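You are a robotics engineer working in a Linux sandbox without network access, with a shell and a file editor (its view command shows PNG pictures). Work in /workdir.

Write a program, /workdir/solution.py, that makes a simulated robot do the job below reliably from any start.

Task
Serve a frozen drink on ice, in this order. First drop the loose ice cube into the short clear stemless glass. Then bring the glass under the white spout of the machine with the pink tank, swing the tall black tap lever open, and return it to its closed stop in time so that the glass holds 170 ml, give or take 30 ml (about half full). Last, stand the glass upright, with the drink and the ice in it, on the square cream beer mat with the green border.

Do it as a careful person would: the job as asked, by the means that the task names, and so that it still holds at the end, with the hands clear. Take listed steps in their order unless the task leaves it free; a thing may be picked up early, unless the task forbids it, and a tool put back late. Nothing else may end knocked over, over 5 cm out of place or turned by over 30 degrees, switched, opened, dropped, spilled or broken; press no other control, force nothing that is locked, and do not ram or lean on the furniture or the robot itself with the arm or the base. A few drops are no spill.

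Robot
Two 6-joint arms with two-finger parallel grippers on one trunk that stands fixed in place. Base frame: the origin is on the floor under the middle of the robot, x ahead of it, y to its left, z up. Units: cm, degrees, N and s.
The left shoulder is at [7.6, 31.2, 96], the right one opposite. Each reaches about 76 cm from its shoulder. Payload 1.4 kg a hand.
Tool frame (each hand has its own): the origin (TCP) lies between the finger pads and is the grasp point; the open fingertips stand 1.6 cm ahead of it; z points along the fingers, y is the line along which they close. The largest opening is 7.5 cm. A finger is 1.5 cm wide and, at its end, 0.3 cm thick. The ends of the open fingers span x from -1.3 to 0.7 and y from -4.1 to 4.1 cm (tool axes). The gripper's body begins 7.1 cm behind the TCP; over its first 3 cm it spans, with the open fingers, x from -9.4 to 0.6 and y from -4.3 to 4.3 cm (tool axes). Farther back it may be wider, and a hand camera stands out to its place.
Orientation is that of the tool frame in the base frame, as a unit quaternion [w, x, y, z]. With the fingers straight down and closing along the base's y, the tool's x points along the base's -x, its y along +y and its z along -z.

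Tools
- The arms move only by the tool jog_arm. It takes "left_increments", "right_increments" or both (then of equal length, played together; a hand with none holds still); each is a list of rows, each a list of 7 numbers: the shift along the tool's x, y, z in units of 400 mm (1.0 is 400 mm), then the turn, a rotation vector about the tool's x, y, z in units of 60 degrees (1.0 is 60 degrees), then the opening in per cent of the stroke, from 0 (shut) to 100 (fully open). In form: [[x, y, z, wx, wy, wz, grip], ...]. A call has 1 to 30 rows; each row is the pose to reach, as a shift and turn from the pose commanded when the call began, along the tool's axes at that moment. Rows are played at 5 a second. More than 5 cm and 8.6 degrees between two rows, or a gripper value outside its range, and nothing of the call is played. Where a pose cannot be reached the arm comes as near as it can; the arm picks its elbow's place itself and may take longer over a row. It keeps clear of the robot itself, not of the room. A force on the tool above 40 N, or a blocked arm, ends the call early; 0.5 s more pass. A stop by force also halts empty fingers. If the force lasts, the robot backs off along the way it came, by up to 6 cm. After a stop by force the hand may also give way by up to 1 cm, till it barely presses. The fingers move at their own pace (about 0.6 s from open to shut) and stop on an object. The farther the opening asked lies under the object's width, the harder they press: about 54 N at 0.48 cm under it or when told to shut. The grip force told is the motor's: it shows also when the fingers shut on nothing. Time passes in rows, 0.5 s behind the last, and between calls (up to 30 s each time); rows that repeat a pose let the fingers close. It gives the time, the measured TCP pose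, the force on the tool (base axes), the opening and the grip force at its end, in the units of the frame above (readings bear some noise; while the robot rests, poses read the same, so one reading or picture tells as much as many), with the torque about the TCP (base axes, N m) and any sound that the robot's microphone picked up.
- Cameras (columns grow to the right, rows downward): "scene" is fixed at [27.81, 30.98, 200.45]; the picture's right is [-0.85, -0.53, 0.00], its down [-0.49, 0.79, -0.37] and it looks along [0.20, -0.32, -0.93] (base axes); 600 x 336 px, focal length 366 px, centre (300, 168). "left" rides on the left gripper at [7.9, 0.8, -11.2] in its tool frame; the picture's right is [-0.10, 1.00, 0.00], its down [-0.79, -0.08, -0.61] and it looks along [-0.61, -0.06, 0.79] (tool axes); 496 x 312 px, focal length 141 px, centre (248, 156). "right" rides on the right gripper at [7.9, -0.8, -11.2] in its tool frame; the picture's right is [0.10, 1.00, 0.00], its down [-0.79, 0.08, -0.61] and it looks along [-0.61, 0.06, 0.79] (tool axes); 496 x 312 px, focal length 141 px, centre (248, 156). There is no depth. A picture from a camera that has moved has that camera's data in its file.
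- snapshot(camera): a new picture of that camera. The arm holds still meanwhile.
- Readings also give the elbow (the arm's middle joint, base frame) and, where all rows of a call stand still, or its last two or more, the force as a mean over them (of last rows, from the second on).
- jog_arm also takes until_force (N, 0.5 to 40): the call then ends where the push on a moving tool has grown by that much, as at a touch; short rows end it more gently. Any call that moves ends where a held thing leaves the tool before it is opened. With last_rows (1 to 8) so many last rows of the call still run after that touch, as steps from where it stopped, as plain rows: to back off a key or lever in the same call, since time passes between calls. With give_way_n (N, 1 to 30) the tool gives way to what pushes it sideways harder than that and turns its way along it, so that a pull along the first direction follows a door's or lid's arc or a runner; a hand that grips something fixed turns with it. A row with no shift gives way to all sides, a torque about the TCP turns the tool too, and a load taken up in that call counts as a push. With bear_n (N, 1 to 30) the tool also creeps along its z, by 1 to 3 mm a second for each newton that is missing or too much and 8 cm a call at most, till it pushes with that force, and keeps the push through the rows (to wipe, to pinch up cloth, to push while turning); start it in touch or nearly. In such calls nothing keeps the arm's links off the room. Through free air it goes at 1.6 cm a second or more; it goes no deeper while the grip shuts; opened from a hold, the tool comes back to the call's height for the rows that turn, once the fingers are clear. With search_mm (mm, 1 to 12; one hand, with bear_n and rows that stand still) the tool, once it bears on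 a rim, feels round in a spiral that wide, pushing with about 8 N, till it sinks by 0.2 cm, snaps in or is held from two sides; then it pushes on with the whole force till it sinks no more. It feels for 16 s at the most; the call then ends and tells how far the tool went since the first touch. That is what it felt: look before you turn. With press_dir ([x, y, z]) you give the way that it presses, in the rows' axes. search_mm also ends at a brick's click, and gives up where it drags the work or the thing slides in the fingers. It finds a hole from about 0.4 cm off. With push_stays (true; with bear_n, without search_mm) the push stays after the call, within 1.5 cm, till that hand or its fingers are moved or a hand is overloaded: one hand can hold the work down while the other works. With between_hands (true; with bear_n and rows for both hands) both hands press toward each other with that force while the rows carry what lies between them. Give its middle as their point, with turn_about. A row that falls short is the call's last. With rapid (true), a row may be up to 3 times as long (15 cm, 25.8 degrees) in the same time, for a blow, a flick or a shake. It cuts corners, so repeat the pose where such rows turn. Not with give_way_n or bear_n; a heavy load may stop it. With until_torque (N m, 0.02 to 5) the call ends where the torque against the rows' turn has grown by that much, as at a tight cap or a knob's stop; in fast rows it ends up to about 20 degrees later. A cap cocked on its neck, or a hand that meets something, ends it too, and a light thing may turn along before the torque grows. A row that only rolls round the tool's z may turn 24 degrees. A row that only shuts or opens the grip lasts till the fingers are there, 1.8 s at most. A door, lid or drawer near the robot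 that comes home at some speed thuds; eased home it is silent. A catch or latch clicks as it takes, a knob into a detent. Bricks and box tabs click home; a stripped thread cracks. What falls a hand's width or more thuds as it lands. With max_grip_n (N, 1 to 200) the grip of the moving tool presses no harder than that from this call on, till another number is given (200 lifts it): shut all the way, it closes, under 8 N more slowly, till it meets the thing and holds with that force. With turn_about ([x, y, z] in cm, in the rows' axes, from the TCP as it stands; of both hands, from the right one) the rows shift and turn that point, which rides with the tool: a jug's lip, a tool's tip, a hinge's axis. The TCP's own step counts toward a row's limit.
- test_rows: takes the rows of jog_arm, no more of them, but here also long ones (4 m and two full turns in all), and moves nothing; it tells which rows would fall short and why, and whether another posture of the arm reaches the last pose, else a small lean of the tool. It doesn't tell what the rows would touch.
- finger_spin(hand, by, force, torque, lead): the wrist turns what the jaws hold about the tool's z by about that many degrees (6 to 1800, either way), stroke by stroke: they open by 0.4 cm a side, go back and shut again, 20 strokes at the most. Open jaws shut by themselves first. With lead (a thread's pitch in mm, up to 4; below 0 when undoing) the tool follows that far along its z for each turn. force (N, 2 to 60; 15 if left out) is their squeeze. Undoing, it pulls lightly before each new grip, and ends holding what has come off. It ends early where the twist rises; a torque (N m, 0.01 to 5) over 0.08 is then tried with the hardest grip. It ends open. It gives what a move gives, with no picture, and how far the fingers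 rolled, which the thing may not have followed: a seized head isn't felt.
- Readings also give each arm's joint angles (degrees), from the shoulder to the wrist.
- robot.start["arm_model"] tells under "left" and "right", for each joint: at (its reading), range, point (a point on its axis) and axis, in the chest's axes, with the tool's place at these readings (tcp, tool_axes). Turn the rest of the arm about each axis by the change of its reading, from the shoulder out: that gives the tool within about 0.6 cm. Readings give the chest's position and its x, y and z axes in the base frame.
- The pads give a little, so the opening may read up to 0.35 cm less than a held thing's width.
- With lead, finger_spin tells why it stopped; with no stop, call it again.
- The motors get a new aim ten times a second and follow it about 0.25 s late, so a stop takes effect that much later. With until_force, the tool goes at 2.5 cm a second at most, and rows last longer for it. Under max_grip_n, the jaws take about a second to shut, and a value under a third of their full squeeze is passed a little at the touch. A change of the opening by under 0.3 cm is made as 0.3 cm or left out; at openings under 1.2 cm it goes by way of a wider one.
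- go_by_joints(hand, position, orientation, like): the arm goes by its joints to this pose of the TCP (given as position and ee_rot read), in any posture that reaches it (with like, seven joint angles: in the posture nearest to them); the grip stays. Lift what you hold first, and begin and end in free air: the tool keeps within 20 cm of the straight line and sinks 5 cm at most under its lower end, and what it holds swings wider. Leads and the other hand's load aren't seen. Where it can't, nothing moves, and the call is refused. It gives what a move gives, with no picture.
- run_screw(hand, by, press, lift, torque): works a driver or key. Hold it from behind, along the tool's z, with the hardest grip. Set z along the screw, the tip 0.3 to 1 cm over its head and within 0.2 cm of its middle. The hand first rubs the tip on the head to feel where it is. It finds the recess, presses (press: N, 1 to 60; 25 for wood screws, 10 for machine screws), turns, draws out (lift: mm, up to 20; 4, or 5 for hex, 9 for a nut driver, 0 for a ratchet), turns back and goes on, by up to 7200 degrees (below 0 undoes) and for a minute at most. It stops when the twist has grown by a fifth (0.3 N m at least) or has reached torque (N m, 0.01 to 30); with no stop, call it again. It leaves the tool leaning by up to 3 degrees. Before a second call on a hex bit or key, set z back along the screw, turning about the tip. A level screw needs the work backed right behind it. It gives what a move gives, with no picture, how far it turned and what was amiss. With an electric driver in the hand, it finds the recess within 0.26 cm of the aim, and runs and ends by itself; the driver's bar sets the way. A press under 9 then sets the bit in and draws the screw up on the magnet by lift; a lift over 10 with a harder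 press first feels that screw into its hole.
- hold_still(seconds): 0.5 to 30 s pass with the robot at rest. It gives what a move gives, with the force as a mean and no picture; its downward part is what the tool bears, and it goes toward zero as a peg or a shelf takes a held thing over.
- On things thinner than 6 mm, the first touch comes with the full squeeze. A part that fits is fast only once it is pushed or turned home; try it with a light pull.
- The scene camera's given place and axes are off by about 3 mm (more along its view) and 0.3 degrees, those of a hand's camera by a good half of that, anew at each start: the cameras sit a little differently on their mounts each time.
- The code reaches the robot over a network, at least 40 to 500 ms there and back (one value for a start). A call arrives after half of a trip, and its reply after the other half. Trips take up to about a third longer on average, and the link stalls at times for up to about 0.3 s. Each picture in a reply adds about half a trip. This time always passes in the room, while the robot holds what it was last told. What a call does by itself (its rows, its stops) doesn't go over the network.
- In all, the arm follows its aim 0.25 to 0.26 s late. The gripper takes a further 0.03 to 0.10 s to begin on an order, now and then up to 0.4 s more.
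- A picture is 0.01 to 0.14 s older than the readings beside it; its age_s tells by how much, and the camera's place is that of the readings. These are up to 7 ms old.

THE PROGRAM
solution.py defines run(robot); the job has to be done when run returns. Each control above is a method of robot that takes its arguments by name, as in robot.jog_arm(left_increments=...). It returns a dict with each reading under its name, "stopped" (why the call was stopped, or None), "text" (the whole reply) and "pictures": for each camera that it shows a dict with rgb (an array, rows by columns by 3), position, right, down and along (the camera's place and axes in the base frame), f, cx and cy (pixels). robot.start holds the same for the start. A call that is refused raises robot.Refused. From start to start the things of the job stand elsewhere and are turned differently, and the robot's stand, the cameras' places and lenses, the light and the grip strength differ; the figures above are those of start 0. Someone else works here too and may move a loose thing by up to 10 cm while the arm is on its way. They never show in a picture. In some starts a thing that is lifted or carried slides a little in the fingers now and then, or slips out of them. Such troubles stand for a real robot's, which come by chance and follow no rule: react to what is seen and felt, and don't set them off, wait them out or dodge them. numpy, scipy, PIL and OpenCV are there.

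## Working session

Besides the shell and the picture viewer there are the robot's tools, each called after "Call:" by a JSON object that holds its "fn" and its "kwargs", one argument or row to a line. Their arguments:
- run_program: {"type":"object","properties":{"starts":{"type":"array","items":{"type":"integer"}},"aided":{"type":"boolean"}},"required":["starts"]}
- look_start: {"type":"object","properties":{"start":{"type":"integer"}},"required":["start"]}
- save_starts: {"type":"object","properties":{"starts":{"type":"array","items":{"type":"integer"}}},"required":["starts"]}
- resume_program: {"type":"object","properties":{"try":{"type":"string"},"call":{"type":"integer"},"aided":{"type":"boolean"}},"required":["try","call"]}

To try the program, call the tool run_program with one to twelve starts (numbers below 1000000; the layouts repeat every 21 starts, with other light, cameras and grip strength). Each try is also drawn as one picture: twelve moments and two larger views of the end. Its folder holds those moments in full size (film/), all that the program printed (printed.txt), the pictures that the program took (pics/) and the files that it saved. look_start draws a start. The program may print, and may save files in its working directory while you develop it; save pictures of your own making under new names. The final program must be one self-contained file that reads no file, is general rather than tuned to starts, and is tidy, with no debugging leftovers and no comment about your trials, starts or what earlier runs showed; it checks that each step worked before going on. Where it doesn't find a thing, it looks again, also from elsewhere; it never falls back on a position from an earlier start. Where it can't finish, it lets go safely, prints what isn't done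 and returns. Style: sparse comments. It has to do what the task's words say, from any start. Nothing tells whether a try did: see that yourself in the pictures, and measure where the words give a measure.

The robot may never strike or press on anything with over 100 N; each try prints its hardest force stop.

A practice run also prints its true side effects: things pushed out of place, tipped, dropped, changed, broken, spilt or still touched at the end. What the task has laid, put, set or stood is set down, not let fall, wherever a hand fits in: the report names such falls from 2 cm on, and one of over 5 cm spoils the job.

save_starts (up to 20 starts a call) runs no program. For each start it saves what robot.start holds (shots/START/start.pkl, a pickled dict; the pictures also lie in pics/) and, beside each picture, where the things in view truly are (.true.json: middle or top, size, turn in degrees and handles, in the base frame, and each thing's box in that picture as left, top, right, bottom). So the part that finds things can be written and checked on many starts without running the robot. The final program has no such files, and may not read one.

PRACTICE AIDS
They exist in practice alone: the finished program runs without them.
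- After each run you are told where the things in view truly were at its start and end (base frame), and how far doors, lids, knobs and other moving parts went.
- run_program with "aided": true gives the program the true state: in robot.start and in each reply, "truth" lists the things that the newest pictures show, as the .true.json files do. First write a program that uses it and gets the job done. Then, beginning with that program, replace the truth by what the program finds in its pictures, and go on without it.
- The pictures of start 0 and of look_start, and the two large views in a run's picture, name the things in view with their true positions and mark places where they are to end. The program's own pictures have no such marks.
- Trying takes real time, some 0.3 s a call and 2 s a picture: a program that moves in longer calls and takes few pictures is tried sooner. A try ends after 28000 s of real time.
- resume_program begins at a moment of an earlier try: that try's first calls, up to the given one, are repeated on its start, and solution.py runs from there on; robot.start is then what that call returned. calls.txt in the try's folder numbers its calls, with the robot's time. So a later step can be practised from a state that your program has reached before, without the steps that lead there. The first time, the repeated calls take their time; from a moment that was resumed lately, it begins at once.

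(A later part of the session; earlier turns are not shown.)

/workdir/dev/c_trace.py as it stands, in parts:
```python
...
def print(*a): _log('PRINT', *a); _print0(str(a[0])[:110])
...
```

```bash
cd /workdir && for r in 046_start137 046_start140 045_start134; do echo $r; grep "^#.*\(convey\|carry\)\|STOPPED" runs/$r/trace.txt | grep -B4 -A1 STOPPED | cut -c1-75; done
cat > dev/slip2.py <<'EOF'
import numpy as np
from scipy.spatial.transform import Rotation
def show(r):
    t = r.get('truth'); s = ''
    if t:
        for x in (t['things'] if isinstance(t, dict) else t):
            if x['name'] in ('juice glass',): s = f"{x['centre']} {x.get('tilt')}"
    print(r.get('clock'), r[SIDE + '_position'], 'w', r[SIDE + '_grip_width'], r[SIDE + '_grasp_force'], s, (r.get('stopped') or '')[:18])
def run(robot):
    r = robot.start
    w, *xyz = r[SIDE + '_ee_rot']; R = Rotation.from_quat([*xyz, w]).as_matrix()
    t = np.arange(1, 13) / 12
    for _ in range(STEPS):
        rows = [[*(np.array(D) * u @ R / 40), *(np.array([0, 0, A]) * u @ R / 60), 0] for u in t * t * (3 - 2 * t)]
        r = robot.jog_arm(**{SIDE + '_increments': np.array(rows).tolist()}, max_grip_n=N)
        R = Rotation.from_rotvec([0, 0, A], degrees=True).as_matrix() @ R
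        show(r)
        if r['stopped']: break
    show(robot.hold_still(seconds=2))
EOF
```

```text
046_start137
#146 t285 r [55.5 -3.1 99.1] [28.4 22.1 -0.1] trim [0.  0.  0.6 0.  0.  0. 
#147 t288 r [53.6 -0.2 99. ] [32.2 22.2 -0.1] trim [0.  0.  0.3 0.  0.  0. 
#170 t334 l [52.6 -0.3 98.6] [-32.8  26.6  -0.2] trim [0.  0.  0.9 0.  0.  
#171 t337 l [54.4  3.  99. ] [-29.2  25.9  -0.1] trim [0.  0.  0.6 0.  0.  
      STOPPED stopped in row 12 (left hand): the held thing left the tool; 
#172 t342 l [ 57.3   6.1 101.1] [-25.   20.8  -0. ] trim [0. 0. 0. 0. 0. 0.
046_start140
#148 t284 r [ 57.7 -10.2  99.2] [20.8 21.3  0.1] trim [0. 0. 0. 0. 0. 0.] w
#149 t287 r [56.9 -6.6 99.2] [24.6 21.6  0.2] trim [0. 0. 0. 0. 0. 0.] w 7.
#150 t290 r [56.2 -3.  99. ] [28.3 21.9  0.1] trim [0. 0. 0. 0. 0. 0.] w 7.
#151 t293 r [55.6  0.8 99.2] [31.7 21.5 -0.1] trim [0. 0. 0. 0. 0. 0.] w 7.
      STOPPED stopped in row 8 (right hand): the held thing left the tool; 
#152 t296 r [ 55.9   4.4 102.4] [34.4 16.   0.1] trim [0. 0. 0. 0. 0. 0.] w
045_start134
#194 t300 r [53.   0.  99.8] [32.4 22.2 -0. ] trim [0.  0.  0.3 0.  0.  0. 
#220 t343 l [55.5  1.7 99.6] [-30.   26.2   0. ] trim [0.  0.  0.8 0.  0.  
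#221 t346 l [56.4  5.6 99.5] [-25.8  26.3   0.2] trim [0.  0.  0.6 0.  0.  
#222 t349 l [57.   9.8 99.7] [-21.7  26.1   0.2] trim [0.  0.  0.6 0.  0.  
      STOPPED stopped in row 8 (left hand): the held thing left the tool; t
#223 t352 l [ 58.4  12.2 103. ] [-18.9  20.2   0.1] trim [0. 0. 0. 0. 0. 0.
#247 t388 l [56.8 10.8 99.1] [-20.6  26.6   0. ] trim [0.  0.  0.8 0.  0.  
      STOPPED stopped in row 12 (left hand): the held thing left the tool; 
#248 t391 l [ 58.5  14.4 102. ] [-16.5  21.2  -0. ] trim [0. 0. 0. 0. 0. 0.
```

```bash
cd /workdir && (cat dev/slip2.py; echo "SIDE='left'; D=[2.0,3.3,0]; A=3.8; N=200; STEPS=3") > solution.py
```

```text
(no output)
```

Call:
{"fn": "resume_program", "kwargs": {
  "try": "046_start137",
  "call": 170,
  "aided": true
}}

```text
start 137: the program ran to its end; ended at 344 s after 3 calls; force stops 0; side effects: none; picture: runs/047_start137/film.png
truly, at the start (base frame, cm): ice cube middle [52.1, 19.2, 91.2], turned 132.0 degrees; juice glass middle [53.7, -5.8, 94.6], turned -101.0 degrees; beer mat middle [60.8, 13.9, 90.1], turned 79.0 degrees; wine valve stopper middle [50.9, 38.0, 91.5], turned 90.0 degrees; wine valve stopper middle [60.9, 38.0, 91.5], turned 90.0 degrees; finished riesling bottle middle [55.0, 50.0, 105.1], turned -90.0 degrees; frozen drink machine chill switch middle [66.3, -31.5, 109.4], turned to -20.0 degrees (shut -20.0, open 20.0); frozen drink machine stir switch middle [66.3, -16.5, 109.4], turned to -20.0 degrees (shut -20.0, open 20.0); lid middle [55.0, 50.0, 119.5], turned -90.0 degrees; mixer cabinet left door middle [48.9, 33.7, 47.0], turned to 0.0 degrees (shut 0.0, open 100.0); tongs middle [55.5, 70.3, 91.5], turned 100.0 degrees; cup cabinet top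 drawer middle [63.5, -60.0, 69.2], slid to 0.0 (shut 0.0, open 38.0); frozen drink tap middle [59.2, -24.0, 126.5], turned to -0.0 degrees (shut 0.0, open 35.0)
truly, at the end (base frame, cm): ice cube middle [57.6, 6.6, 94.3], turned -29.0 degrees; juice glass middle [57.5, 5.1, 94.6], turned -90.0 degrees; beer mat middle [60.8, 13.9, 90.1], turned 79.0 degrees; frozen drink machine stir switch middle [66.3, -16.5, 109.4], turned to -20.0 degrees (shut -20.0, open 20.0); soda carbonator head middle [78.3, 2.0, 120.9], slid to 0.12 (shut 0.0, open 4.0); frozen drink tap middle [59.2, -24.0, 126.5], turned to -0.0 degrees (shut 0.0, open 35.0); frozen drink machine chill switch middle [66.3, -31.5, 109.4], turned to -20.0 degrees (shut -20.0, open 20.0); soda carbonator middle [82.7, 2.0, 108.0], turned -90.0 degrees; wine valve stopper middle [60.9, 38.0, 91.5], turned 90.0 degrees; wine valve stopper middle [50.9, 38.0, 91.5], turned 90.0 degrees; wine vacuum pump middle [88.8, 23.0, 111.0], turned -90.0 degrees; frozen drink machine middle [77.0, -24.0, 117.3], turned -90.0 degrees; soda carbonator gas valve middle [92.4, 0.7, 127.0], turned to 0.0 degrees (shut 0.0, open 90.0); wine vacuum pump head middle [85.4, 23.0, 130.2], slid to 0.02 (shut 0.0, open 4.0); finished riesling bottle middle [55.0, 50.0, 105.1], turned -90.0 degrees
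truly, parts that move: frozen drink machine chill switch turns from -20 (shut) to 20 (open) degrees: -20 at the start, -20 to -20 on the way, -20 at the end; frozen drink machine stir switch turns from -20 (shut) to 20 (open) degrees: -20 at the start, -20 to -20 on the way, -20 at the end; mixer cabinet left door turns from 0 (shut) to 100 (open) degrees: 0 at the start, 0 to 0 on the way, 0 at the end; cup cabinet top drawer slides from 0 (shut) to 380 (open) mm: 0 at the start, 0 to 0 on the way, 0 at the end; frozen drink tap turns from 0 (shut) to 35 (open) degrees: -0 at the start, -0 to 33.9 on the way, -0 at the end; glass froster frost button slides from 0 (shut) to 3 (open) mm: -0 at the start, -0 to -0 on the way, -0 at the end; soda carbonator head slides from 0 (shut) to 40 (open) mm: 1.2 at the start, 1.2 to 1.2 on the way, 1.2 at the end; wine vacuum pump head slides from 0 (shut) to 40 (open) mm: 0.2 at the start, 0.2 to 0.2 on the way, 0.2 at the end
337.1 [54.37, 2.72, 99.99] w 6.83 51.3 [54.5, 2.4, 96.2] 1 
340.9 [57.19, 5.67, 102.93] w 0.0 41.8 [57.5, 5.1, 94.6] 0 stopped in row 12 
343.7 [57.19, 5.67, 102.94] w 0.0 41.5 [57.5, 5.1, 94.6] 0
```

```bash
cd /workdir && cat dev/mk.sh && wc -l dev/a_see.py dev/b_act.py && sed -n 1,420p dev/b_act.py
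```

```text
#!/bin/sh
cd /workdir/dev
if [ "$1" = final ]; then cat a_see.py b_act.py > ../solution.py; else cat a_see.py b_act.py c_trace.py > ../solution.py; fi
cd ..; python3 -c "import solution" && wc -l solution.py
  380 dev/a_see.py
  831 dev/b_act.py
 1211 total


# The arms

OPEN = 7.5
HAND = np.array([  # balls about the half-open fingers, the body and the camera: tool x, y, z and radius
    *[[x, side * y, z, r] for side in (-1, 1) for x, y, z, r in (
        (-0.3, 2.4, 0.6, 1.0), (-1.0, 2.6, -2.5, 1.5), *[(x, 4.1, -5.6, 1.1) for x in (-0.4, -2, -4, -6, -8.6)])],
    [-4.4, 0, -10, 6.0], [8.5, 0.8, -12, 2.8], [3, 0, -13, 3.0]])
TWISTS = grid(*[span(8, 1)] * 3)


class Setback(Exception):
    """A step went wrong, and may be tried again."""


def drawn_back(place, heading, x):
    """The place, drawn back against the heading till it lies no farther out than x."""
    ahead = toward(heading)
    return place[:3] - ahead * max(place[0] - x, 0) / max(ahead[0], 0.5)


class Arm:
    """Takes and gives true poses: the motors' readings are set right by what the hand's camera sees."""

    def __init__(self, robot, side):
        self.robot, self.side = robot, side
        self.inward = -1 if side == 'left' else 1
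        self.foot = np.array([6.0, -30.0 * self.inward, 0.0])
        self.reading = robot.start
        self.sent = self.read()
        self.twist = np.eye(3)
        self.votes = np.zeros(len(TWISTS))
        self.rise, self.rise_weight = 0.0, 0.0
        self.trim, self.sag = np.zeros(6), 0.0
        self.opening = OPEN
        self.holding = None
        self.parked = self.astray = False

    def read(self):
        w, *xyz = self.reading[self.side + '_ee_rot']
        return np.array(self.reading[self.side + '_position'], float), Rotation.from_quat([*xyz, w]).as_matrix()

    def pose(self):
        position, axes = self.read()
        return position + UP * self.rise, axes @ self.twist

    def for_motors(self, position, axes):
        out = toward(self.bearing(position))
        return (position + self.trim[:3] + self.sag * (UP + 0.33 * out) - UP * self.rise,
                turn(self.trim[3:] + 1.6 * self.sag * np.cross(out, UP)) @ axes @ self.twist.T)

    def width(self):
        return self.reading[self.side + '_grip_width']

    def bearing(self, place):
        return heading_of(place[:3] - self.foot)

    def reaches(self, position, axes, stretch=50.6):
        """Whether the pose leaves the elbow bent, for a straight arm shakes, and the wrist within its range."""
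        axes = axes @ self.twist.T
        wrist = position - UP * (96 + self.rise) - self.foot - 16.65 * axes[:, 2] - 4.4 * axes[:, 0]
        out = toward(heading_of(wrist))
        pointing = unit(np.array([axes[:, 2] @ out, axes[2, 2]]))
        r, z = np.array([wrist @ out - 2, wrist[2]]) - 7.4 * pointing
        if not 13 < np.hypot(r, z) < stretch:
            return False
        bend = np.arccos((r * r + z * z - 26.4 ** 2 - 25.22 ** 2) / (2 * 26.4 * 25.22))
        forearm = np.arctan2(r, z) - np.arctan2(25.22 * np.sin(bend), 26.4 + 25.22 * np.cos(bend)) + bend
        return abs(np.degrees(np.arctan2(*pointing) - forearm) - 13.76) < 84

    def post(self, inward, distance, height, pitch):
        heading = self.inward * inward
        return self.foot + toward(heading) * distance + UP * height, facing(heading, pitch)

    def play(self, poses, **options):
        origin, axes = self.sent
        rows = [[*(p - origin) @ axes / 40, *degrees_of(axes.T @ r) / 60, self.opening / OPEN * 100] for p, r in poses]
        self.reading = self.robot.jog_arm(**{self.side + '_increments': np.array(rows).tolist()}, **options)
        self.sent, self.parked = poses[-1], False
        if self.reading['stopped'] or 'out of reach' in self.reading['text']:
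            self.sent, self.trim, self.astray = self.read(), np.zeros(6), True
            raise Setback(f"the {self.side} arm {self.reading['stopped'] or 'fell short'}")

    def glide(self, pose, pace=3.0):
        (start, axes), (end, end_axes) = self.sent, self.for_motors(*pose)
        swing = degrees_of(axes.T @ end_axes)
        count = min(int(1.5 * max(np.linalg.norm(end - start), np.linalg.norm(swing) / 2) / pace) + 2, 30)
        t = np.arange(1, count + 1) / count
        self.play([(start + (end - start) * u, axes @ turn(swing * u)) for u in t * t * (3 - 2 * t)])

    def travel(self, pose):
        if pose is None:
            raise Setback(f'the {self.side} arm cannot reach')
        self.trim = np.zeros(6)
        self.glide(pose)

    def come_to(self, pose):
        """Lines up over the counter's edge first, so that the hand goes in lengthwise."""
        if pose is not None:
            position, axes = pose
            if position[0] > EDGE + 4 and abs((self.pose()[0] - position) @ axes[:, 1]) > 6:
                self.travel((drawn_back(position, heading_of(axes[:, 2]), EDGE + 4), axes))
        self.travel(pose)

    def ease(self, pose, pace):
        """Makes up for friction: the hand stays low on its way up or inward, high on its way down."""
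        start, end = self.pose()[0], pose[0]
        climb, inward = end[2] - start[2], apart(start, self.foot) - apart(end, self.foot)
        steep = abs(climb) > 0.25 * apart(start, end)
        self.trim[2] = np.clip(climb, -0.5, 0.9) if steep else np.clip(2 * inward, 0, 0.6)
        self.glide(pose, pace)

    def reach(self, pose, tolerance=0.25, pace=2.0):
        self.ease(pose, pace)
        self.settle(pose, tolerance)

    def settle(self, pose, tolerance):
        limit = np.repeat([2.0, 4.0], 3)
        for _ in range(4):
            position, axes = self.pose()
            miss = np.r_[pose[0] - position, degrees_of(pose[1] @ axes.T)]
            if np.linalg.norm(miss[:3] * [1, 1, 0.7]) < tolerance and np.linalg.norm(miss[3:]) < 2.5:
                break
            self.trim = np.clip(self.trim + 0.9 * miss, -limit, limit)
            self.glide(pose, 1.0)

    def grip(self, opening, force=40):
        self.opening = opening
        self.play([self.sent] * 4, max_grip_n=force)
        return self.width()

    def rest(self):
        for _ in range(5):
            before = self.read()[0]
            self.reading = self.robot.hold_still(seconds=0.5)
            if np.linalg.norm(self.read()[0] - before) < 0.12:
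                break

    def unfold(self):
        inward = self.inward * self.bearing(self.read()[0])
        self.travel(self.post(inward, 27, 104, 72))
        self.travel(self.post(inward / 2, 28, 107, 66))
        self.park()

    def withdraw(self):
        position, axes = self.pose()
        heading = heading_of(axes[:, 2])
        if position[0] > EDGE - 3 and position[2] < COUNTER + 10:
            position[2] = COUNTER + 12
            while position[0] > EDGE and not self.reaches(position, axes):
                position -= toward(heading)
            self.travel((position, axes))
        if position[0] > EDGE + 4:
            position[2] = max(position[2], COUNTER + 14)
            self.travel((drawn_back(position, heading, EDGE), axes))

    def park(self):
        if self.parked:
            return
        self.withdraw()
        self.travel(self.post(-6, 31, 111, 50))
        if self.astray:  # a stop has left the motors' aim unknown
            position, (*xyz, w) = self.sent[0].tolist(), Rotation.from_matrix(self.sent[1]).as_quat().tolist()
            self.reading = self.robot.go_by_joints(hand=self.side, position=position, orientation=[w, *xyz])
        self.parked, self.astray = True, False

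    def look(self, calibrate=True):
        if calibrate:
            self.rest()
        view = View(self.robot.snapshot(camera=self.side)['pictures'][self.side])
        position, axes = self.read()
        if calibrate:
            normals, lengths = view.line_planes()
            self.square_up(normals @ axes, lengths, axes)
        error = axes @ self.twist @ axes.T
        view.eye = position + error @ (view.eye - position) + UP * self.rise
        view.axes = view.axes @ error.T
        return view

    def square_up(self, normals, lengths, axes):
        """Finds the hand's true tilt: most lines in the room run along the base's axes."""
        first = not self.votes.any()
        off = np.abs(np.einsum('qij,nj->qni', axes @ turn(TWISTS), normals)).min(2)
        self.votes += np.exp(-0.5 * (off / 0.014) ** 2) @ lengths
        best = TWISTS[self.votes.argmax()]
        known = not first and np.linalg.norm(best - degrees_of(self.twist)) < 2.5
        prior = self.twist if known else turn(best)
        twist, firmness = prior, 2000 if known else 50
        for blurry in (0.02, 0.015, 0.01, 0.01, 0.007, 0.007, 0.007):
            seen = normals @ twist.T
            along = axes[np.abs(seen @ axes.T).argmin(1)]
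            miss, slope = (seen * along).sum(1), np.cross(seen, along)
            weight = lengths * np.minimum(lengths, 60) / (1 + (miss / blurry) ** 2) ** 2
            pull = slope.T @ (weight * miss) + firmness * np.radians(degrees_of(twist @ prior.T))
            step = np.linalg.solve(slope.T @ (slope * weight[:, None]) + firmness * np.eye(3), pull)
            twist = turn(-np.degrees(step)) @ twist
        self.twist = twist

    def level_by(self, view, seen, height, weight):
        """Sets the arm's height right by a thing whose height is known, and gives the thing's place after that."""
        self.rise_weight = min(self.rise_weight, 2.0) + weight
        shift = (height - seen[2]) * weight / self.rise_weight
        self.rise += shift
        view.eye = view.eye + UP * shift
        return np.r_[seen[:2], seen[2] + shift, seen[3:]]


# The job

GRIP_HEIGHT = 7.6
TAPER = 0.38  # the width that the glass loses there for each cm of height
GLASS_SQUEEZE = 14  # a harder one shoots the tapered glass out, should it slip
CARRY_GAP = 1.5
CARRY_PACE = 0.6
BRINK = 4.0  # nearer to the tray than this, the glass has to be over its top
CARRY_PITCH = {'left': 25, 'right': 21}
SHUT, WIDE = -6, 35
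POSTS = [(20, 39, 115, 45), (10, 33, 113, 50), (2, 42, 113, 48), (32, 44, 113, 42)]


def surest(found, least, lead=1.0):
    """The best candidate's pose, if it is good enough and well ahead of those elsewhere."""
    if not found or found[0][0] < least:
        return None
    score, pose = found[0]
    return None if any(apart(p, pose) > 3 and s * lead > score for s, p in found[1:]) else pose


def swung(grip, angle):
    """The hand's pose once it has pulled the lever over by this angle."""
    swing, handle = turn([0, -angle, 0]), HANDLE - PIVOT
    return grip[0] - handle + swing @ handle, swing @ grip[1]


def shows_ice(view, glass, least, within=1.5):
    """Whether the cube is seen at the bottom of the glass."""
    sight = unit(glass + 1.7 * UP - view.eye)
    return any(score > least and np.linalg.norm(np.cross(ice[:3] - view.eye, sight)) < within
               for score, ice in find_ice(view, glass, within, glass[2] + 0.5))


class Job:
    def __init__(self, robot):
        self.robot = robot
        self.left, self.right = Arm(robot, 'left'), Arm(robot, 'right')
        self.machine = self.glass = self.mat = self.bottle = None
        self.level, self.iced = 0.0, False
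        self.cube = self.ice_way = self.hang = self.pitch = self.first_width = self.lever = None
        self.setbacks = 0

    def other(self, arm):
        return self.right if arm is self.left else self.left

    def use(self, arm):
        self.other(arm).park()
        return arm

    # Places and ways

    def tray_gap(self, place):
        """The distance from the drip tray's edge; below 0 on the tray."""
        beyond = abs(place[..., :2] - self.machine[:2]) - TRAY_HALF
        return np.linalg.norm(np.maximum(beyond, 0), axis=-1) + np.minimum(beyond.max(-1), 0)

    def floor(self, place):
        return COUNTER + TRAY * (self.tray_gap(place) < 0)

    def astride(self, place):
        """Whether a glass there is too near the tray's edge to be stood down."""
        return -1.5 < self.tray_gap(place) < BRINK

    def standing(self, place):
        return np.r_[place[:2], self.floor(place)]

    def leeway(self, place, heading, half_width):
        """The gap between the tall things and the lane that a hand needs on its way to the place."""
        things = KEEP_OFF + [*self.machine[:2], 0, 0]
        if self.bottle is not None:
            things = np.vstack([things, [*self.bottle[:2], BOTTLE_RADIUS(0), 4]])
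        offset = things[:, :2] - place[:2]
        ahead = offset @ toward(heading)[:2] - things[:, 3]
        aside = abs(offset @ toward(heading + 90)[:2]) - half_width
        return (np.where(ahead > 0, np.hypot(ahead, np.maximum(aside, 0)), aside) - things[:, 2]).min()

    def aim(self, arm, place):
        straight = arm.bearing(place)
        swerves = span(25 if self.tray_gap(place) > 0 else 0, 2.5)
        return straight + max(swerves, key=lambda s: min(self.leeway(place, straight + s, 6.3), 2) - 0.04 * abs(s))

    def pointing_at(self, arm, place, back, up, steepest, flattest, stretch=50.6):
        """A pose short of the place and over it, as steep as the arm can; None if it can't."""
        heading = self.aim(arm, place)
        position = place[:3] - back * toward(heading) + UP * up
        poses = ((position, facing(heading, pitch)) for pitch in range(steepest, flattest - 1, -1))
        return next((pose for pose in poses if arm.reaches(*pose, stretch)), None)

    # Looking round

    def locate(self, name, find, first, post=0):
        """Looks over the counter from one place after another till the thing shows."""
        posts = np.roll(POSTS, -post - self.setbacks // 2, 0)
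        for arm in (first, self.other(first)):
            self.use(arm).withdraw()
            for post in posts:
                arm.travel(arm.post(*post))
                place = find(arm.look())
                if place is not None:
                    return place
        arm.park()
        place = find(View(self.robot.snapshot(camera='scene')['pictures']['scene']))
        if place is None:
            raise Setback(f'the {name} is not to be seen')
        return place

    def see_glass(self, view, near=None, radius=12.0):
        floor = COUNTER if near is None else self.floor(near)
        if self.level > 2.5:
            return surest(find_drink(view, near, radius, floor), 0.55)
        found = find_glass(view, near, radius, floor)
        glass = surest(found, 0.33, 1.2)
        if glass is None and self.iced:  # against clutter the glass is faint, but the cube in it shows
            return next((place for score, place in found if score > 0.15 and shows_ice(view, place, 0.6)), None)
        return glass

    def locate_glass(self):
        def find(view):
            place = self.see_glass(view)
            if place is None and self.setbacks:
                place = self.see_glass(view, self.machine, 6)
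            return None if place is None else view.at_height(place + 4 * UP, self.floor(place) + 4) - 4 * UP
        self.glass = self.locate('glass', find, self.right)

    def locate_ice(self):
        def find(view):
            ice = surest(find_ice(view), 0.7 if self.setbacks % 2 else 0.8)
            return None if ice is None else view.at_height(ice, COUNTER + ICE / 2)
        return self.locate('ice cube', find, self.left, 1)

    def see_mat(self, view):
        mat = surest(find_mat(view), 0.5 if self.setbacks else 0.65)
        return None if mat is None else view.at_height(mat, COUNTER + 0.15)[:3]

    def sight_machine(self, near):
        view = self.right.look()
        machine = surest(find_machine(view, near), 0.5)
        if machine is not None:
            self.machine = self.right.level_by(view, machine, COUNTER, 1.0 if near is None else 3.0)
        return machine is not None

    def face_machine(self):
        self.use(self.right).travel((self.machine + [-17, 0, 30], facing(0, 20)))
        if not self.sight_machine(self.machine):
            raise Setback('the lever is not to be seen')

    def survey(self):
        for arm in (self.left, self.right):
            if not arm.votes.any():
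                arm.unfold()
                view = arm.look()
                if arm is self.left:
                    self.bottle = surest(find_bottle(view), 0.55)
        for post in ((5, 34, 118, 20), (15, 30, 118, 24), (-8, 32, 118, 24)):
            self.use(self.right).travel(self.right.post(*post))
            if self.sight_machine(None):
                break
        else:
            raise Setback('the machine is not to be seen')
        self.face_machine()
        arm = self.use(self.left)
        arm.travel(arm.post(*POSTS[0]))
        view = arm.look()
        mat = surest(find_mat(view), 0.68)
        if mat is not None:
            arm.level_by(view, mat, COUNTER + 0.15, 1.0)

    # The glass

    def sight_glass(self, arm):
        """Looks at the glass from a little way off."""
        if self.glass is None:
            self.locate_glass()
        self.use(arm)
        for _ in range(3):
            expected = self.standing(self.glass)
            stance = (12, 16, 28, 24) if self.tray_gap(expected) < 3 else (10, 18, 40, 20)
            arm.come_to(self.pointing_at(arm, expected, *stance))
            view = arm.look()
            self.glass = self.see_glass(view, expected)
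            if self.glass is None:
                raise Setback('the glass is not where it was')
            if apart(self.glass, expected) < 3:
                self.glass = arm.level_by(view, self.glass, self.floor(self.glass), 1.0)
                return view
        raise Setback('the glass keeps moving')

    def hover_pose(self, arm, glass):
        if arm.holding == 'ice':
            return self.pointing_at(arm, glass, 1.5, 13.4, 38, 24)
        steep = self.pointing_at(arm, glass, 1.5, 12.3, 37, 26) if self.tray_gap(glass) >= 3 else None
        return steep or self.pointing_at(arm, glass, 4, 10.8, 22, 18)

    def hover(self, arm):
        """Comes over the glass, and makes sure that it is still there."""
        for _ in range(4):
            pose = self.hover_pose(arm, self.glass)
            arm.come_to(pose)
            view = arm.look()
            if self.level > 2.5:
                score, seen = fit_drink(view, self.glass, self.level, 0.45)
                there = score > 0.55
            else:
                score, seen = view.refine(line_field(view), glass_outline, self.glass,
                                          [[(0.8, 0.1), (0.5, 0.05), (0.5, 0.05)]], 4)
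                there = score > 0.1
            if there and apart(seen, self.glass) < 0.9:
                self.glass = 0.3 * self.glass + 0.7 * seen
                return
            arm.travel((pose[0] + 3 * UP - 5 * toward(heading_of(pose[1][:, 2])), pose[1]))
            self.sight_glass(arm)
```

```bash
cd /workdir && sed -n 420,1000p dev/b_act.py
```

```text
            self.sight_glass(arm)
        raise Setback('the glass keeps moving')

    def can_carry(self, arm, place, stretch=49.5):
        pitch = CARRY_PITCH[arm.side]
        return bool(self.pointing_at(arm, self.standing(place), 0, GRIP_HEIGHT + 2, pitch, pitch, stretch))

    def take_glass(self, arm):
        """Takes the glass that the hand has just sighted."""
        self.hover(arm)
        pose = self.pointing_at(arm, self.glass, 0, GRIP_HEIGHT + 2.2, CARRY_PITCH[arm.side], 17)
        if pose is None:
            raise Setback('the glass is out of reach')
        arm.reach(pose, 0.4, 1.5)
        arm.reach((self.glass + UP * GRIP_HEIGHT, pose[1]), 0.22, 1.5)
        if 6.3 < arm.grip(0, GLASS_SQUEEZE) < 6.8:  # too near the rim
            lower = arm.pose()[0] - UP * (7.05 - arm.width()) / TAPER
            arm.grip(OPEN)
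            arm.reach((lower, pose[1]), 0.22, 1.5)
            arm.grip(0, GLASS_SQUEEZE)
        self.first_width = arm.width()
        if not 6.5 < self.first_width < 7.4:
            raise Setback('the fingers missed the glass')
        self.glass = self.standing(self.glass)
        self.hang, self.pitch = arm.pose()[0][2] - self.glass[2], -np.degrees(np.arcsin(pose[1][2, 2]))
        arm.holding, arm.sag = 'glass', 1.15 + volume(self.level) / 75

    def hold_pose(self, arm, place, height):
        """The pose that has the glass's foot at this height. A slide in the fingers shows in their opening."""
        slide = max(self.first_width - arm.width() - 0.04, 0) / TAPER
        position = np.r_[place[:2], height + self.hang + slide]
        return position, facing(self.aim(arm, position), self.pitch)

    def carry_pose(self, arm, place):
        return self.hold_pose(arm, place, COUNTER + CARRY_GAP + TRAY * (self.tray_gap(place) < BRINK))

    def convey(self, arm, end):
        """One leg, in short steps. A glass that slips out tips over unless it is low and slow."""
        line = np.linspace(self.glass, end, int(apart(self.glass, end) * 10) + 2)
        high = self.tray_gap(line) < BRINK
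        brinks = np.flatnonzero(np.diff(high))
        marks = np.unique([0, *(brinks + high[brinks + 1]), len(line) - 1])
        for first, last in zip(marks, marks[1:]):
            for place in np.linspace(line[first], line[last], (last - first) // 45 + 2)[1:]:
                pose = self.carry_pose(arm, place)
                arm.trim = np.zeros(6)
                arm.ease(pose, CARRY_PACE)
                if high[first] == high[last]:
                    arm.sag += np.clip(0.5 * (pose[0] - arm.pose()[0])[2], -0.3, 0.5)
                if not self.astride(place):
                    self.glass = self.standing(place)
                    if arm.width() < 6.4:
                        raise Setback('the glass slips')
        self.glass = self.standing(end)

    def carry(self, arm, place):
        """Keeps the tall fingers in front of the spout and the machine."""
        lane = self.machine[0] - 4
        stops = [drawn_back(end, self.aim(arm, end), lane if end[1] < self.machine[1] + 25 else np.inf)
                 for end in (self.glass, place)]
        if self.floor(self.glass) != self.floor(place):
            stops.insert(1, np.array([lane, self.machine[1] + TRAY_HALF[1] + BRINK + 2, 0]))
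        arm.trim = np.zeros(6)
        arm.reach(self.carry_pose(arm, self.glass), 0.5, 1.0)
        for end in stops:
            if min(apart(end, self.glass), apart(end, place)) > 1:
                self.convey(arm, end)
        self.convey(arm, place)
        arm.settle(self.carry_pose(arm, place), 0.4)

    def set_down(self, arm):
        pose = self.hold_pose(arm, self.glass, self.glass[2] - 0.6)
        arm.trim[2] = 0
        arm.glide(pose, 0.6)
        arm.trim, arm.sag = np.zeros(6), 0.0
        arm.glide(pose, 0.6)
        position, axes = arm.pose()
        arm.holding = None
        arm.grip(OPEN)
        arm.glide((position + 3.2 * UP - 0.5 * axes[:, 2], axes), 1.5)
        arm.glide((position + 4.5 * UP - 6 * toward(heading_of(axes[:, 2])), axes))

    def free_spot(self, avoid):
        """A bare place that both arms reach."""
        arm = self.use(self.left)
        arm.withdraw()
        arm.travel(arm.post(*POSTS[0]))
        view = arm.look()
        edges = np.linalg.norm(step_field(np.log(view.rgb[..., 1] + 20), 0.1)[0], axis=2)
        places = grid(self.machine[0] - SET_BACK + np.arange(6.5, 16), np.arange(-12, 14), [COUNTER])
        clutter = view.sample(edges, places[:, None] + grid(span(4, 0.5), span(4, 0.5), [0])).max(1)
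        cost = np.maximum(apart(places, self.left.foot), apart(places, self.right.foot)) + 15 * clutter
        cost += 5 * np.maximum(7 - self.tray_gap(places), 0) + 3 * np.maximum(13 - apart(places, avoid), 0)
        return places[cost.argmin()]

    def move_aside(self, arm, avoid):
        spot = self.free_spot(avoid)
        self.sight_glass(arm)
        self.take_glass(arm)
        self.carry(arm, spot)
        self.set_down(arm)

    # The ice

    def ice_poses(self, ice):
        """The poses to look, to aim and to grip: square to the cube and clear of the glass. None if there are none."""
        arm, best = self.left, (-np.inf, None)
        for swerve, pitch in grid(span(50, 5), np.arange(34, 61, 2)):
            heading = arm.bearing(ice) + swerve
            axes = facing(heading, pitch)
            grip = ice[:3] + 0.9 * UP - toward(heading) * (0.55 if pitch > 38 else 1.1)
            places = grip + 11 * UP - 9 * toward(heading), grip - 4 * axes[:, 2] + UP, grip
            if not all(arm.reaches(place, axes, 50.7) for place in places):
                continue
            balls = np.array([*places, (places[0] + places[1]) / 2])[:, None] + HAND[:, :3] @ axes.T
            gaps = np.hypot(np.maximum(apart(balls, self.glass) - 3.8, 0),
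                            np.maximum(balls[..., 2] - COUNTER - GLASS_HEIGHT, 0)) - HAND[:, 3]
            gap = min(gaps.min(), self.leeway(ice, heading, 5.1), 2)
            askew = abs((heading - ice[3] + 45) % 90 - 45)
            merit = 25 * gap - max(askew - 8, 0) - 0.4 * abs(swerve) - 0.7 * abs(pitch - 54)
            if gap > 0.3 and merit > best[0]:
                best = merit, [(place, axes) for place in places]
        return best[1]

    def sight_ice(self, near, weight):
        view = self.left.look()
        ice = surest(find_ice(view, near), 0.76 if self.setbacks > 1 else 0.82)
        if ice is None:
            raise Setback('the ice cube is not where it was')
        if apart(ice, near) < 3:
            ice = self.left.level_by(view, ice, COUNTER + ICE / 2, weight)
        return view.at_height(ice, COUNTER + ICE / 2)

    def take_ice(self, ice):
        arm = self.use(self.left)
        arm.opening = 5.0
        for _ in range(5):
            planned, poses = ice, self.ice_poses(ice)
            if poses is None:
                raise Setback('there is no way to the ice cube')
            far, near, grip = poses
            arm.come_to(far)
            ice = self.sight_ice(ice, 0.7)
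            if apart(ice, planned) > 2:
                continue
            before = ice
            arm.reach((near[0] + ice[:3] - planned[:3], near[1]), 0.4)
            ice = self.sight_ice(ice, 1.5)
            if apart(ice, before) < 1:
                break
            arm.travel(far)
        else:
            raise Setback('the ice cube keeps moving')
        arm.reach((grip[0] + ice[:3] - planned[:3], grip[1]), 0.3, 1.2)
        position, axes = arm.pose()
        if not 1.9 < arm.grip(0, 20) < 3.6:
            raise Setback('the fingers missed the ice cube')
        arm.holding, self.ice_way = 'ice', (far, (position, axes))
        self.cube = (ice[:3] - position) @ axes * [1, 0, 1]
        arm.glide((position - 2 * axes[:, 2] + 2 * UP, axes), 1.5)
        lifted = drawn_back(ice, heading_of(axes[:, 2]), max(ice[0] - 4, EDGE + 4))
        arm.travel(self.pointing_at(arm, lifted, 0, 12.5, 45, 15) or far)
        if arm.width() < 1.9:
            raise Setback('the ice cube slipped out')

    def check_ice(self):
        view = self.sight_glass(self.left)
        self.iced = shows_ice(view, self.glass, 0.68)
        return self.iced

    def drop_pose(self, glass):
        return self.pointing_at(self.left, glass, 0.5, GLASS_HEIGHT + 3, 45, 24)

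    def add_ice(self):
        arm, ice = self.left, None
        if self.glass is None:
            self.locate_glass()
        if not arm.holding:
            if self.cube is not None and self.drop_pose(self.glass) and self.check_ice():
                return
            ice = self.locate_ice()
        if not self.drop_pose(self.glass + toward(arm.bearing(self.glass))) or not (arm.holding or self.ice_poses(ice)):
            self.move_aside(self.right, self.machine if arm.holding else ice)
        self.sight_glass(arm)
        if not arm.holding:
            self.take_ice(ice)
        self.hover(arm)
        pose = self.drop_pose(self.glass)
        if pose is None:
            raise Setback('the glass is out of reach')
        axes = pose[1]
        arm.reach((self.glass + UP * (GLASS_HEIGHT + 1.5) - axes @ self.cube, axes), 0.3, 1.2)
        arm.holding = None
        arm.grip(4.2)
        arm.glide((arm.pose()[0] + 2 * UP - 2 * axes[:, 2], axes))
        arm.opening = OPEN
        if not self.check_ice():
            raise Setback('the ice cube is not in the glass')

    # The tap

    def bring_to_spout(self):
        arm = self.right
        for _ in range(3):
            self.sight_glass(arm)
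            if apart(self.glass, self.machine) < 1.5:
                return
            self.take_glass(arm)
            self.carry(arm, self.machine - [0.4, 0, 0])
            self.set_down(arm)
        raise Setback('the glass is not under the spout')

    def lever_grip(self):
        """The grip with the fingers as level as the arm's reach over the whole swing allows."""
        for tilt in range(0, 26, 2):
            pose = self.machine + HANDLE, facing(0, -tilt)
            if all(self.right.reaches(*swung(pose, angle), 49.3) for angle in (SHUT, WIDE)):
                return pose
        raise Setback('the lever is out of reach')

    def take_lever(self):
        arm = self.use(self.right)
        arm.travel((self.machine + [-18, 0, 24], facing(0, 24)))
        self.face_machine()
        position, axes = self.lever_grip()
        arm.travel((position - 6 * axes[:, 2], axes))
        arm.reach((position, axes), 0.3, 1.5)
        if not 2.5 < arm.grip(0, 20) < 3.5:
            raise Setback('the fingers missed the lever')
        arm.holding, self.lever = 'lever', arm.sent

    def swing(self, angle, wait=0, stay=0):
        """Turns the held lever to this angle, with so many rows of rest before and after."""
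        now = -degrees_of(self.right.sent[1] @ self.lever[1].T)[1]
        angles = [now] * wait + [*np.linspace(now, angle, int(abs(angle - now) / 7.5) + 2)[1:]] + [angle] * stay
        self.right.play([swung(self.lever, a) for a in angles])

    def leave_lever(self):
        arm = self.right
        arm.holding = None
        arm.grip(OPEN)
        arm.glide((self.machine + HANDLE - [11, 0, 2], self.lever[1]))

    def gauge(self):
        """The amount in the glass, as the left hand sees it."""
        view, level = self.left.look(calibrate=False), max(self.level, 3)
        glass = self.glass
        for reach in (1.2, 0.3):
            score, glass = fit_drink(view, glass, level, reach)
            level = drink_level(view, glass)
        if score < 0.5:
            return 0.0
        self.glass, self.level = glass, level
        return volume(level)

    def gauge_at_rest(self):
        """The amount, once the drink has stopped sloshing."""
        amounts = []
        while len(amounts) < 3 or (np.ptp(amounts[-3:]) > 6 and len(amounts) < 12):
            self.robot.hold_still(seconds=1.5)
            amounts.append(self.gauge())
        return np.median(amounts[-3:])

    def pour(self, amount):
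        """Opens wide, throttles, watches the level, and shuts when its rise says that it is time."""
        angle, wait = 9, 0
        times, amounts = [], []
        try:
            if amount < 40:
                self.swing(WIDE, stay=2)
            self.swing(angle)
            begun = self.right.reading['clock']
            while True:
                times.append(self.robot.hold_still(seconds=0.5)['clock'])
                amounts.append(self.gauge())
                if amounts[-1] < 15 or times[-1] > begun + 60:
                    raise Setback('no drink runs into the glass')
                if len(times) < 2:
                    if amounts[0] > SERVING - 15:
                        break
                    continue
                rate, period = theilslopes(amounts, times)[0], times[-1] - times[-2]
                if rate < 2 and times[-1] - times[0] > 5 and angle < 20:
                    angle, times, amounts = angle + 2, [], []
                    self.swing(angle)
                    continue
                rate = np.average([rate, 6], weights=[len(times) * np.var(times), 3])
                amount = np.median((amounts + rate * (times[-1] - np.array(times)))[-5:])
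                remains = (SERVING - amount) / max(rate, 1) - 0.6 * period - 0.25
                if remains < period:
                    wait = int(np.clip(remains * 5, 0, 20))
                    break
        finally:
            self.swing(SHUT, wait, 3)

    def fill(self):
        if self.setbacks:
            self.bring_to_spout()
        self.take_lever()
        watcher, place = self.left, self.standing(self.glass)
        back = max(17, apart(place, watcher.foot) - 65)
        watcher.travel(self.pointing_at(watcher, place, back + 14, 14, 35, 20))
        watcher.come_to(self.pointing_at(watcher, place, back, 10, 28, 20))
        view = watcher.look()
        amount = self.gauge()
        if not (amount or self.setbacks or shows_ice(view, place, 0.6, 2.5)):
            raise Setback('the glass is no longer under the spout')
        for _ in range(3):
            if amount > SERVING - 15:
                break
            self.pour(amount)
            amount = self.gauge_at_rest()
        self.leave_lever()
        later = self.gauge_at_rest()
        if later > amount + 10:
            raise Setback('the tap still runs')
        if later < SERVING - 25:
            raise Setback('the glass is not full enough')

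    # The mat

    def sight_mat(self, arm):
        """The hand that is to carry the glass looks for itself, so that its own errors cancel."""
        self.use(arm).come_to(self.pointing_at(arm, self.mat, 13, 20, 45, 20))
        self.mat = self.see_mat(arm.look())
        if self.mat is None:
            raise Setback('the mat is not where it was')
        arm.withdraw()

    def serve(self):
        if self.glass is None:
            self.locate_glass()
        self.mat = self.locate('mat', self.see_mat, self.left)
        able = [arm for arm in (self.right, self.left) if self.can_carry(arm, self.glass)] or [self.right]
        arm = min(able, key=lambda arm: apart(self.mat, arm.foot))
        if not self.can_carry(arm, self.mat, 49):
            self.move_aside(arm, self.mat)
            arm = min((self.right, self.left), key=lambda arm: apart(self.mat, arm.foot))
        self.sight_mat(arm)
        if not self.can_carry(arm, self.mat, 50.6):
            raise Setback('the mat is out of reach')
        self.sight_glass(arm)
        if apart(self.glass, self.mat) > 1.5:
            self.take_glass(arm)
            self.carry(arm, self.mat - 0.4 * toward(arm.bearing(self.mat)))
            self.set_down(arm)
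        view = self.sight_glass(arm)
        score, mat = fit_mat(view, self.glass)
        if score < 0.4 or apart(view.at_height(mat, COUNTER + 0.15), self.glass) > 2.0:
            raise Setback('the glass is not on the mat')

    def make_safe(self):
        """Shuts the tap, stands the glass down clear of the tray's edge and draws the hands back."""
        for arm in (self.right, self.left):
            if arm.holding == 'lever':
                with suppress(Setback):
                    arm.reach(swung(self.lever_grip(), SHUT), 0.8)
                self.leave_lever()
            elif arm.holding == 'glass' and arm.width() > 5.5:
                last_stop, self.glass = self.glass, self.standing(arm.pose()[0])
                if self.astride(self.glass):
                    self.convey(arm, last_stop)
                self.set_down(arm)
            elif not (arm.holding == 'ice' and arm.width() > 1.9) and arm.opening < OPEN:
                if arm.holding == 'glass':
                    self.glass = self.standing(arm.pose()[0])
                arm.holding, arm.sag = None, 0.0
                arm.grip(OPEN)
        for arm in sorted((self.left, self.right), key=lambda arm: arm.pose()[0][2]):
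            arm.park()

    def let_go(self):
        self.make_safe()
        arm = self.left
        if arm.holding == 'ice':
            far, grip = self.ice_way
            arm.come_to(far)
            arm.reach(grip, 0.5, 1.2)
            arm.holding = None
            arm.grip(5.0)
            arm.travel(far)
            arm.park()

    def attempt(self, step):
        self.setbacks = 0
        while self.setbacks < 6:
            try:
                if self.setbacks:
                    self.make_safe()
                step()
                return True
            except (Setback, self.robot.Refused) as trouble:
                print(f'Setback: {trouble}')
                self.setbacks += 1
        return False


def run(robot):
    job = Job(robot)
    steps = [('find the machine', job.survey), ('drop the ice cube into the glass', job.add_ice),
             ('bring the glass under the spout', job.bring_to_spout), ('fill the glass', job.fill),
             ('stand the glass on the mat', job.serve)]
    while steps and job.attempt(steps[0][1]):
        steps.pop(0)
    job.attempt(job.let_go)
    amount = volume(job.level)
    if steps:
        print('Not done: ' + ', '.join(name for name, _ in steps))
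    elif abs(amount - SERVING) > 30:
        print(f'Not done as asked: the glass holds about {amount:.0f} ml.')
    else:
        print(f'Served about {amount:.0f} ml on ice.')
```

```bash
cd /workdir && ls; ls tries 2>/dev/null | tail -20; cat dev/wid.py; python3 dev/wid.py 046; python3 dev/wid.py 045; cat dev/c_trace.py; cat dev/tr.sh
```

```text
dev
out
pics
runs
shots
solution.py
start0
import re,glob,sys
for r in sorted(sum([glob.glob(f'/workdir/runs/{a}*/trace.txt') for a in sys.argv[1:]],[])):
    out=[];cur=None
    for l in open(r):
        m=re.match(r'#(\d+) t(\d+) (\w) .* w ([\d.]+) F .*\] (\S*)',l)
        if not m: continue
        n,t,s,w,who=m.groups(); w=float(w)
        if who.startswith('grip<take_glass') or who.startswith('grip<take_ice'):
            cur=[s,int(t),int(t),[w]]; out.append(cur); continue
        if cur and s==cur[0]:
            if who.startswith('grip<') : cur=None; continue
            cur[2]=int(t)
            if abs(w-cur[3][-1])>0.03: cur[3].append(w)
    print(r.split('/')[-2],' | '.join(f"{s} {b-a}s "+'>'.join(map(str,w)) for s,a,b,w in out))
046_start136 l 11s 2.38 | r 31s 6.8 | r 0s 6.7 | r 2s 7.49 | r 28s 7.0 | l 30s 7.36
046_start137 l 15s 2.35 | r 29s 7.1 | r 33s 7.13 | l 0s 6.75 | l 2s 7.51 | l 11s 6.89>3.65 | l 17s 7.18
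046_start138 l 12s 2.37 | r 6s 6.83>6.08 | r 0s 6.76 | r 2s 7.46 | r 7s 7.01>6.07>6.04 | r 0s 6.67 | r 2s 7.47 | r 30s 7.1 | r 32s 6.89 | l 21s 7.16
046_start139 l 13s 2.36 | r 31s 7.02 | r 34s 7.2 | l 20s 7.18
046_start140 l 15s 2.37 | r 28s 7.15 | r 34s 7.17>5.1 | l 13s 6.93
046_start141 l 14s 2.36 | r 0s 6.76 | r 2s 7.46 | r 26s 6.94 | r 30s 6.88 | l 20s 6.86
045_start122 l 12s 2.38>2.34 | r 23s 6.8 | r 36s 6.84
045_start130 l 13s 2.35 | r 37s 6.94 | r 7s 6.94>6.91>5.45 | r 3s 6.96>5.21 | r 23s 6.82>6.79 | l 24s 7.06
045_start132 l 10s 2.38 | r 34s 7.05 | r 33s 7.13 | l 21s 6.96>6.93
045_start133 l 11s 2.38 | r 29s 6.99>6.78 | r 31s 6.93 | l 24s 6.97>6.93
045_start134 l 11s 2.37 | r 28s 6.85 | r 31s 6.85>6.62 | l 12s 7.07>4.22 | l 11s 7.15>5.71>2.19>0.02 | l 15s 7.1
045_start135 l 16s 2.36 | r 7s 7.02>6.58 | r 29s 6.97 | r 6s 6.97>5.29 | r 0s 6.78 | r 1s 7.48 | r 37s 6.94


# ---- development trace ----
import pickle as _pk, inspect as _in, time as _tm, traceback as _tb
np.set_printoptions(precision=2, suppress=True, linewidth=200)
_T = {}; _V = []; _out = []
def _log(*a): _out.append(' '.join(str(x) for x in a))
def _who():
    return '<'.join(f.function for f in _in.stack(0)[2:] if f.function not in ('w', 'run', 'attempt', '_run0', '_run_code', '_run_module_as_main', '<lambda>', 'glide', '<module>', '<genexpr>'))[:60]
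def _hpr(R):
    z = R[:, 2]; y = R[:, 1]; h = np.degrees(np.arctan2(-y[0], y[1]))
    return np.array([h, np.degrees(np.arctan2(-z[2], z @ toward(h))), np.degrees(np.arcsin(y[2]))]).round(1)
class _Robot:
    def __init__(s, r): s.r = r; s.start = r.start; s.Refused = r.Refused; s.n = 0; s.note(r.start)
    def note(s, rep):
        t = rep.get('truth')
        if t:
            for x in (t['things'] if isinstance(t, dict) else t):
                if x['name'] in ('ice cube', 'juice glass', 'beer mat', 'frozen drink tap'):
                    k = x['name'].split()[-1]; v = (x['centre'], x.get('tilt'), x.get('now'))
                    if _T.get(k) != v: _T[k] = v; _log('      TRUE', k, *v)
    def __getattr__(s, name):
        def w(**kw):
            s.n += 1; rep = getattr(s.r, name)(**kw); s.note(rep)
            if rep.get('stopped'): _log('      STOPPED', rep['stopped'][:100])
            if name == 'snapshot': _log('   #%d snap' % s.n, kw['camera'])
            snd = [l for l in rep.get('text', '').split('\n') if 'sound' in l.lower() or 'heard' in l.lower()]
            if snd: _log('      SOUND', snd)
            return rep
        return w
def _wrap_arm():
    play, look, reach = Arm.play, Arm.look, Arm.reach
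    def w(s, poses, **k):
        try: return play(s, poses, **k)
        finally:
            p, R = s.pose(); r = s.reading
            _log('#%d t%.0f' % (s.robot.n, r['clock']), s.side[0], p.round(1), _hpr(R), 'trim', s.trim.round(1), 'w', s.width(), 'F', r[s.side + '_contact_force'], _who())
    Arm.play = w
    def w(s, *a, **k):
        v = look(s, *a, **k); _log('      look', s.side[0], 'twist', degrees_of(s.twist).round(1), 'rise %.2f' % s.rise, _who())
        _V.append(dict(n=s.robot.n, side=s.side, who=_who(), T=dict(_T), pose=s.pose(), width=s.width(), pic=dict(rgb=v.rgb.astype(np.uint8), position=v.eye.copy(), right=v.axes[0], down=v.axes[1], along=v.axes[2], f=v.f, cx=v.centre[0] + .5, cy=v.centre[1] + .5)))
        return v
    Arm.look = w
_wrap_arm()
def _wrap(name):
    f = globals()[name]
    def w(*a, **k):
        t = _tm.process_time(); r = f(*a, **k)
        _log('     ', name, ' | '.join('%.2f %s' % (s, p) for s, p in r[:2]), '(%.1fs)' % (_tm.process_time() - t)); return r
    globals()[name] = w
for _n in ('find_ice', 'find_mat', 'find_glass', 'find_drink', 'find_machine'): _wrap(_n)
def _wrap2():
    g, rf = Job.gauge, View.refine
    def w(s):
        r = g(s); _log('      gauge', s.glass, '%.0f ml' % r, 'level %.2f' % s.level, 'true %.0f' % (187 + (_T['cube'][0][2] - 97.6) * 41.5) if 'cube' in _T else ''); return r
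    Job.gauge = w
    def w(s, *a, **k):
        r = rf(s, *a, **k); c = [f.function for f in _in.stack(0)[1:3]]
        if c[0] == 'hover' or c[1] in ('hover', 'serve'): _log('      refine %.2f' % r[0], r[1])
        return r
    View.refine = w
_wrap2()
_run0 = run
_print0 = print
def print(*a): _log('PRINT', *a); _print0(str(a[0])[:110])
def run(robot):
    try: _run0(_Robot(robot))
    finally:
        open('trace.txt', 'w').write('\n'.join(_out) + '\n'); _pk.dump(_V, open('views.pkl', 'wb'))
#!/bin/sh
# tr.sh run from to  (call numbers)
awk -v a=$2 -v b=${3:-9999} '{ if (match($0,/#[0-9]+/) && RSTART<=4) n=substr($0,RSTART+1,RLENGTH-1)+0; if (n>=a && n<=b) print }' /workdir/runs/$1*/trace.txt | grep -v "${4:-zzz}" | sed -e 's/  */ /g' -e 's/ None//g' -e 's/trim \[0\. 0\. 0\. 0\. 0\. 0\.\] //' -e 's/<add_ice//; s/<bring_to_spout//; s/<serve//' | cut -c1-165
```

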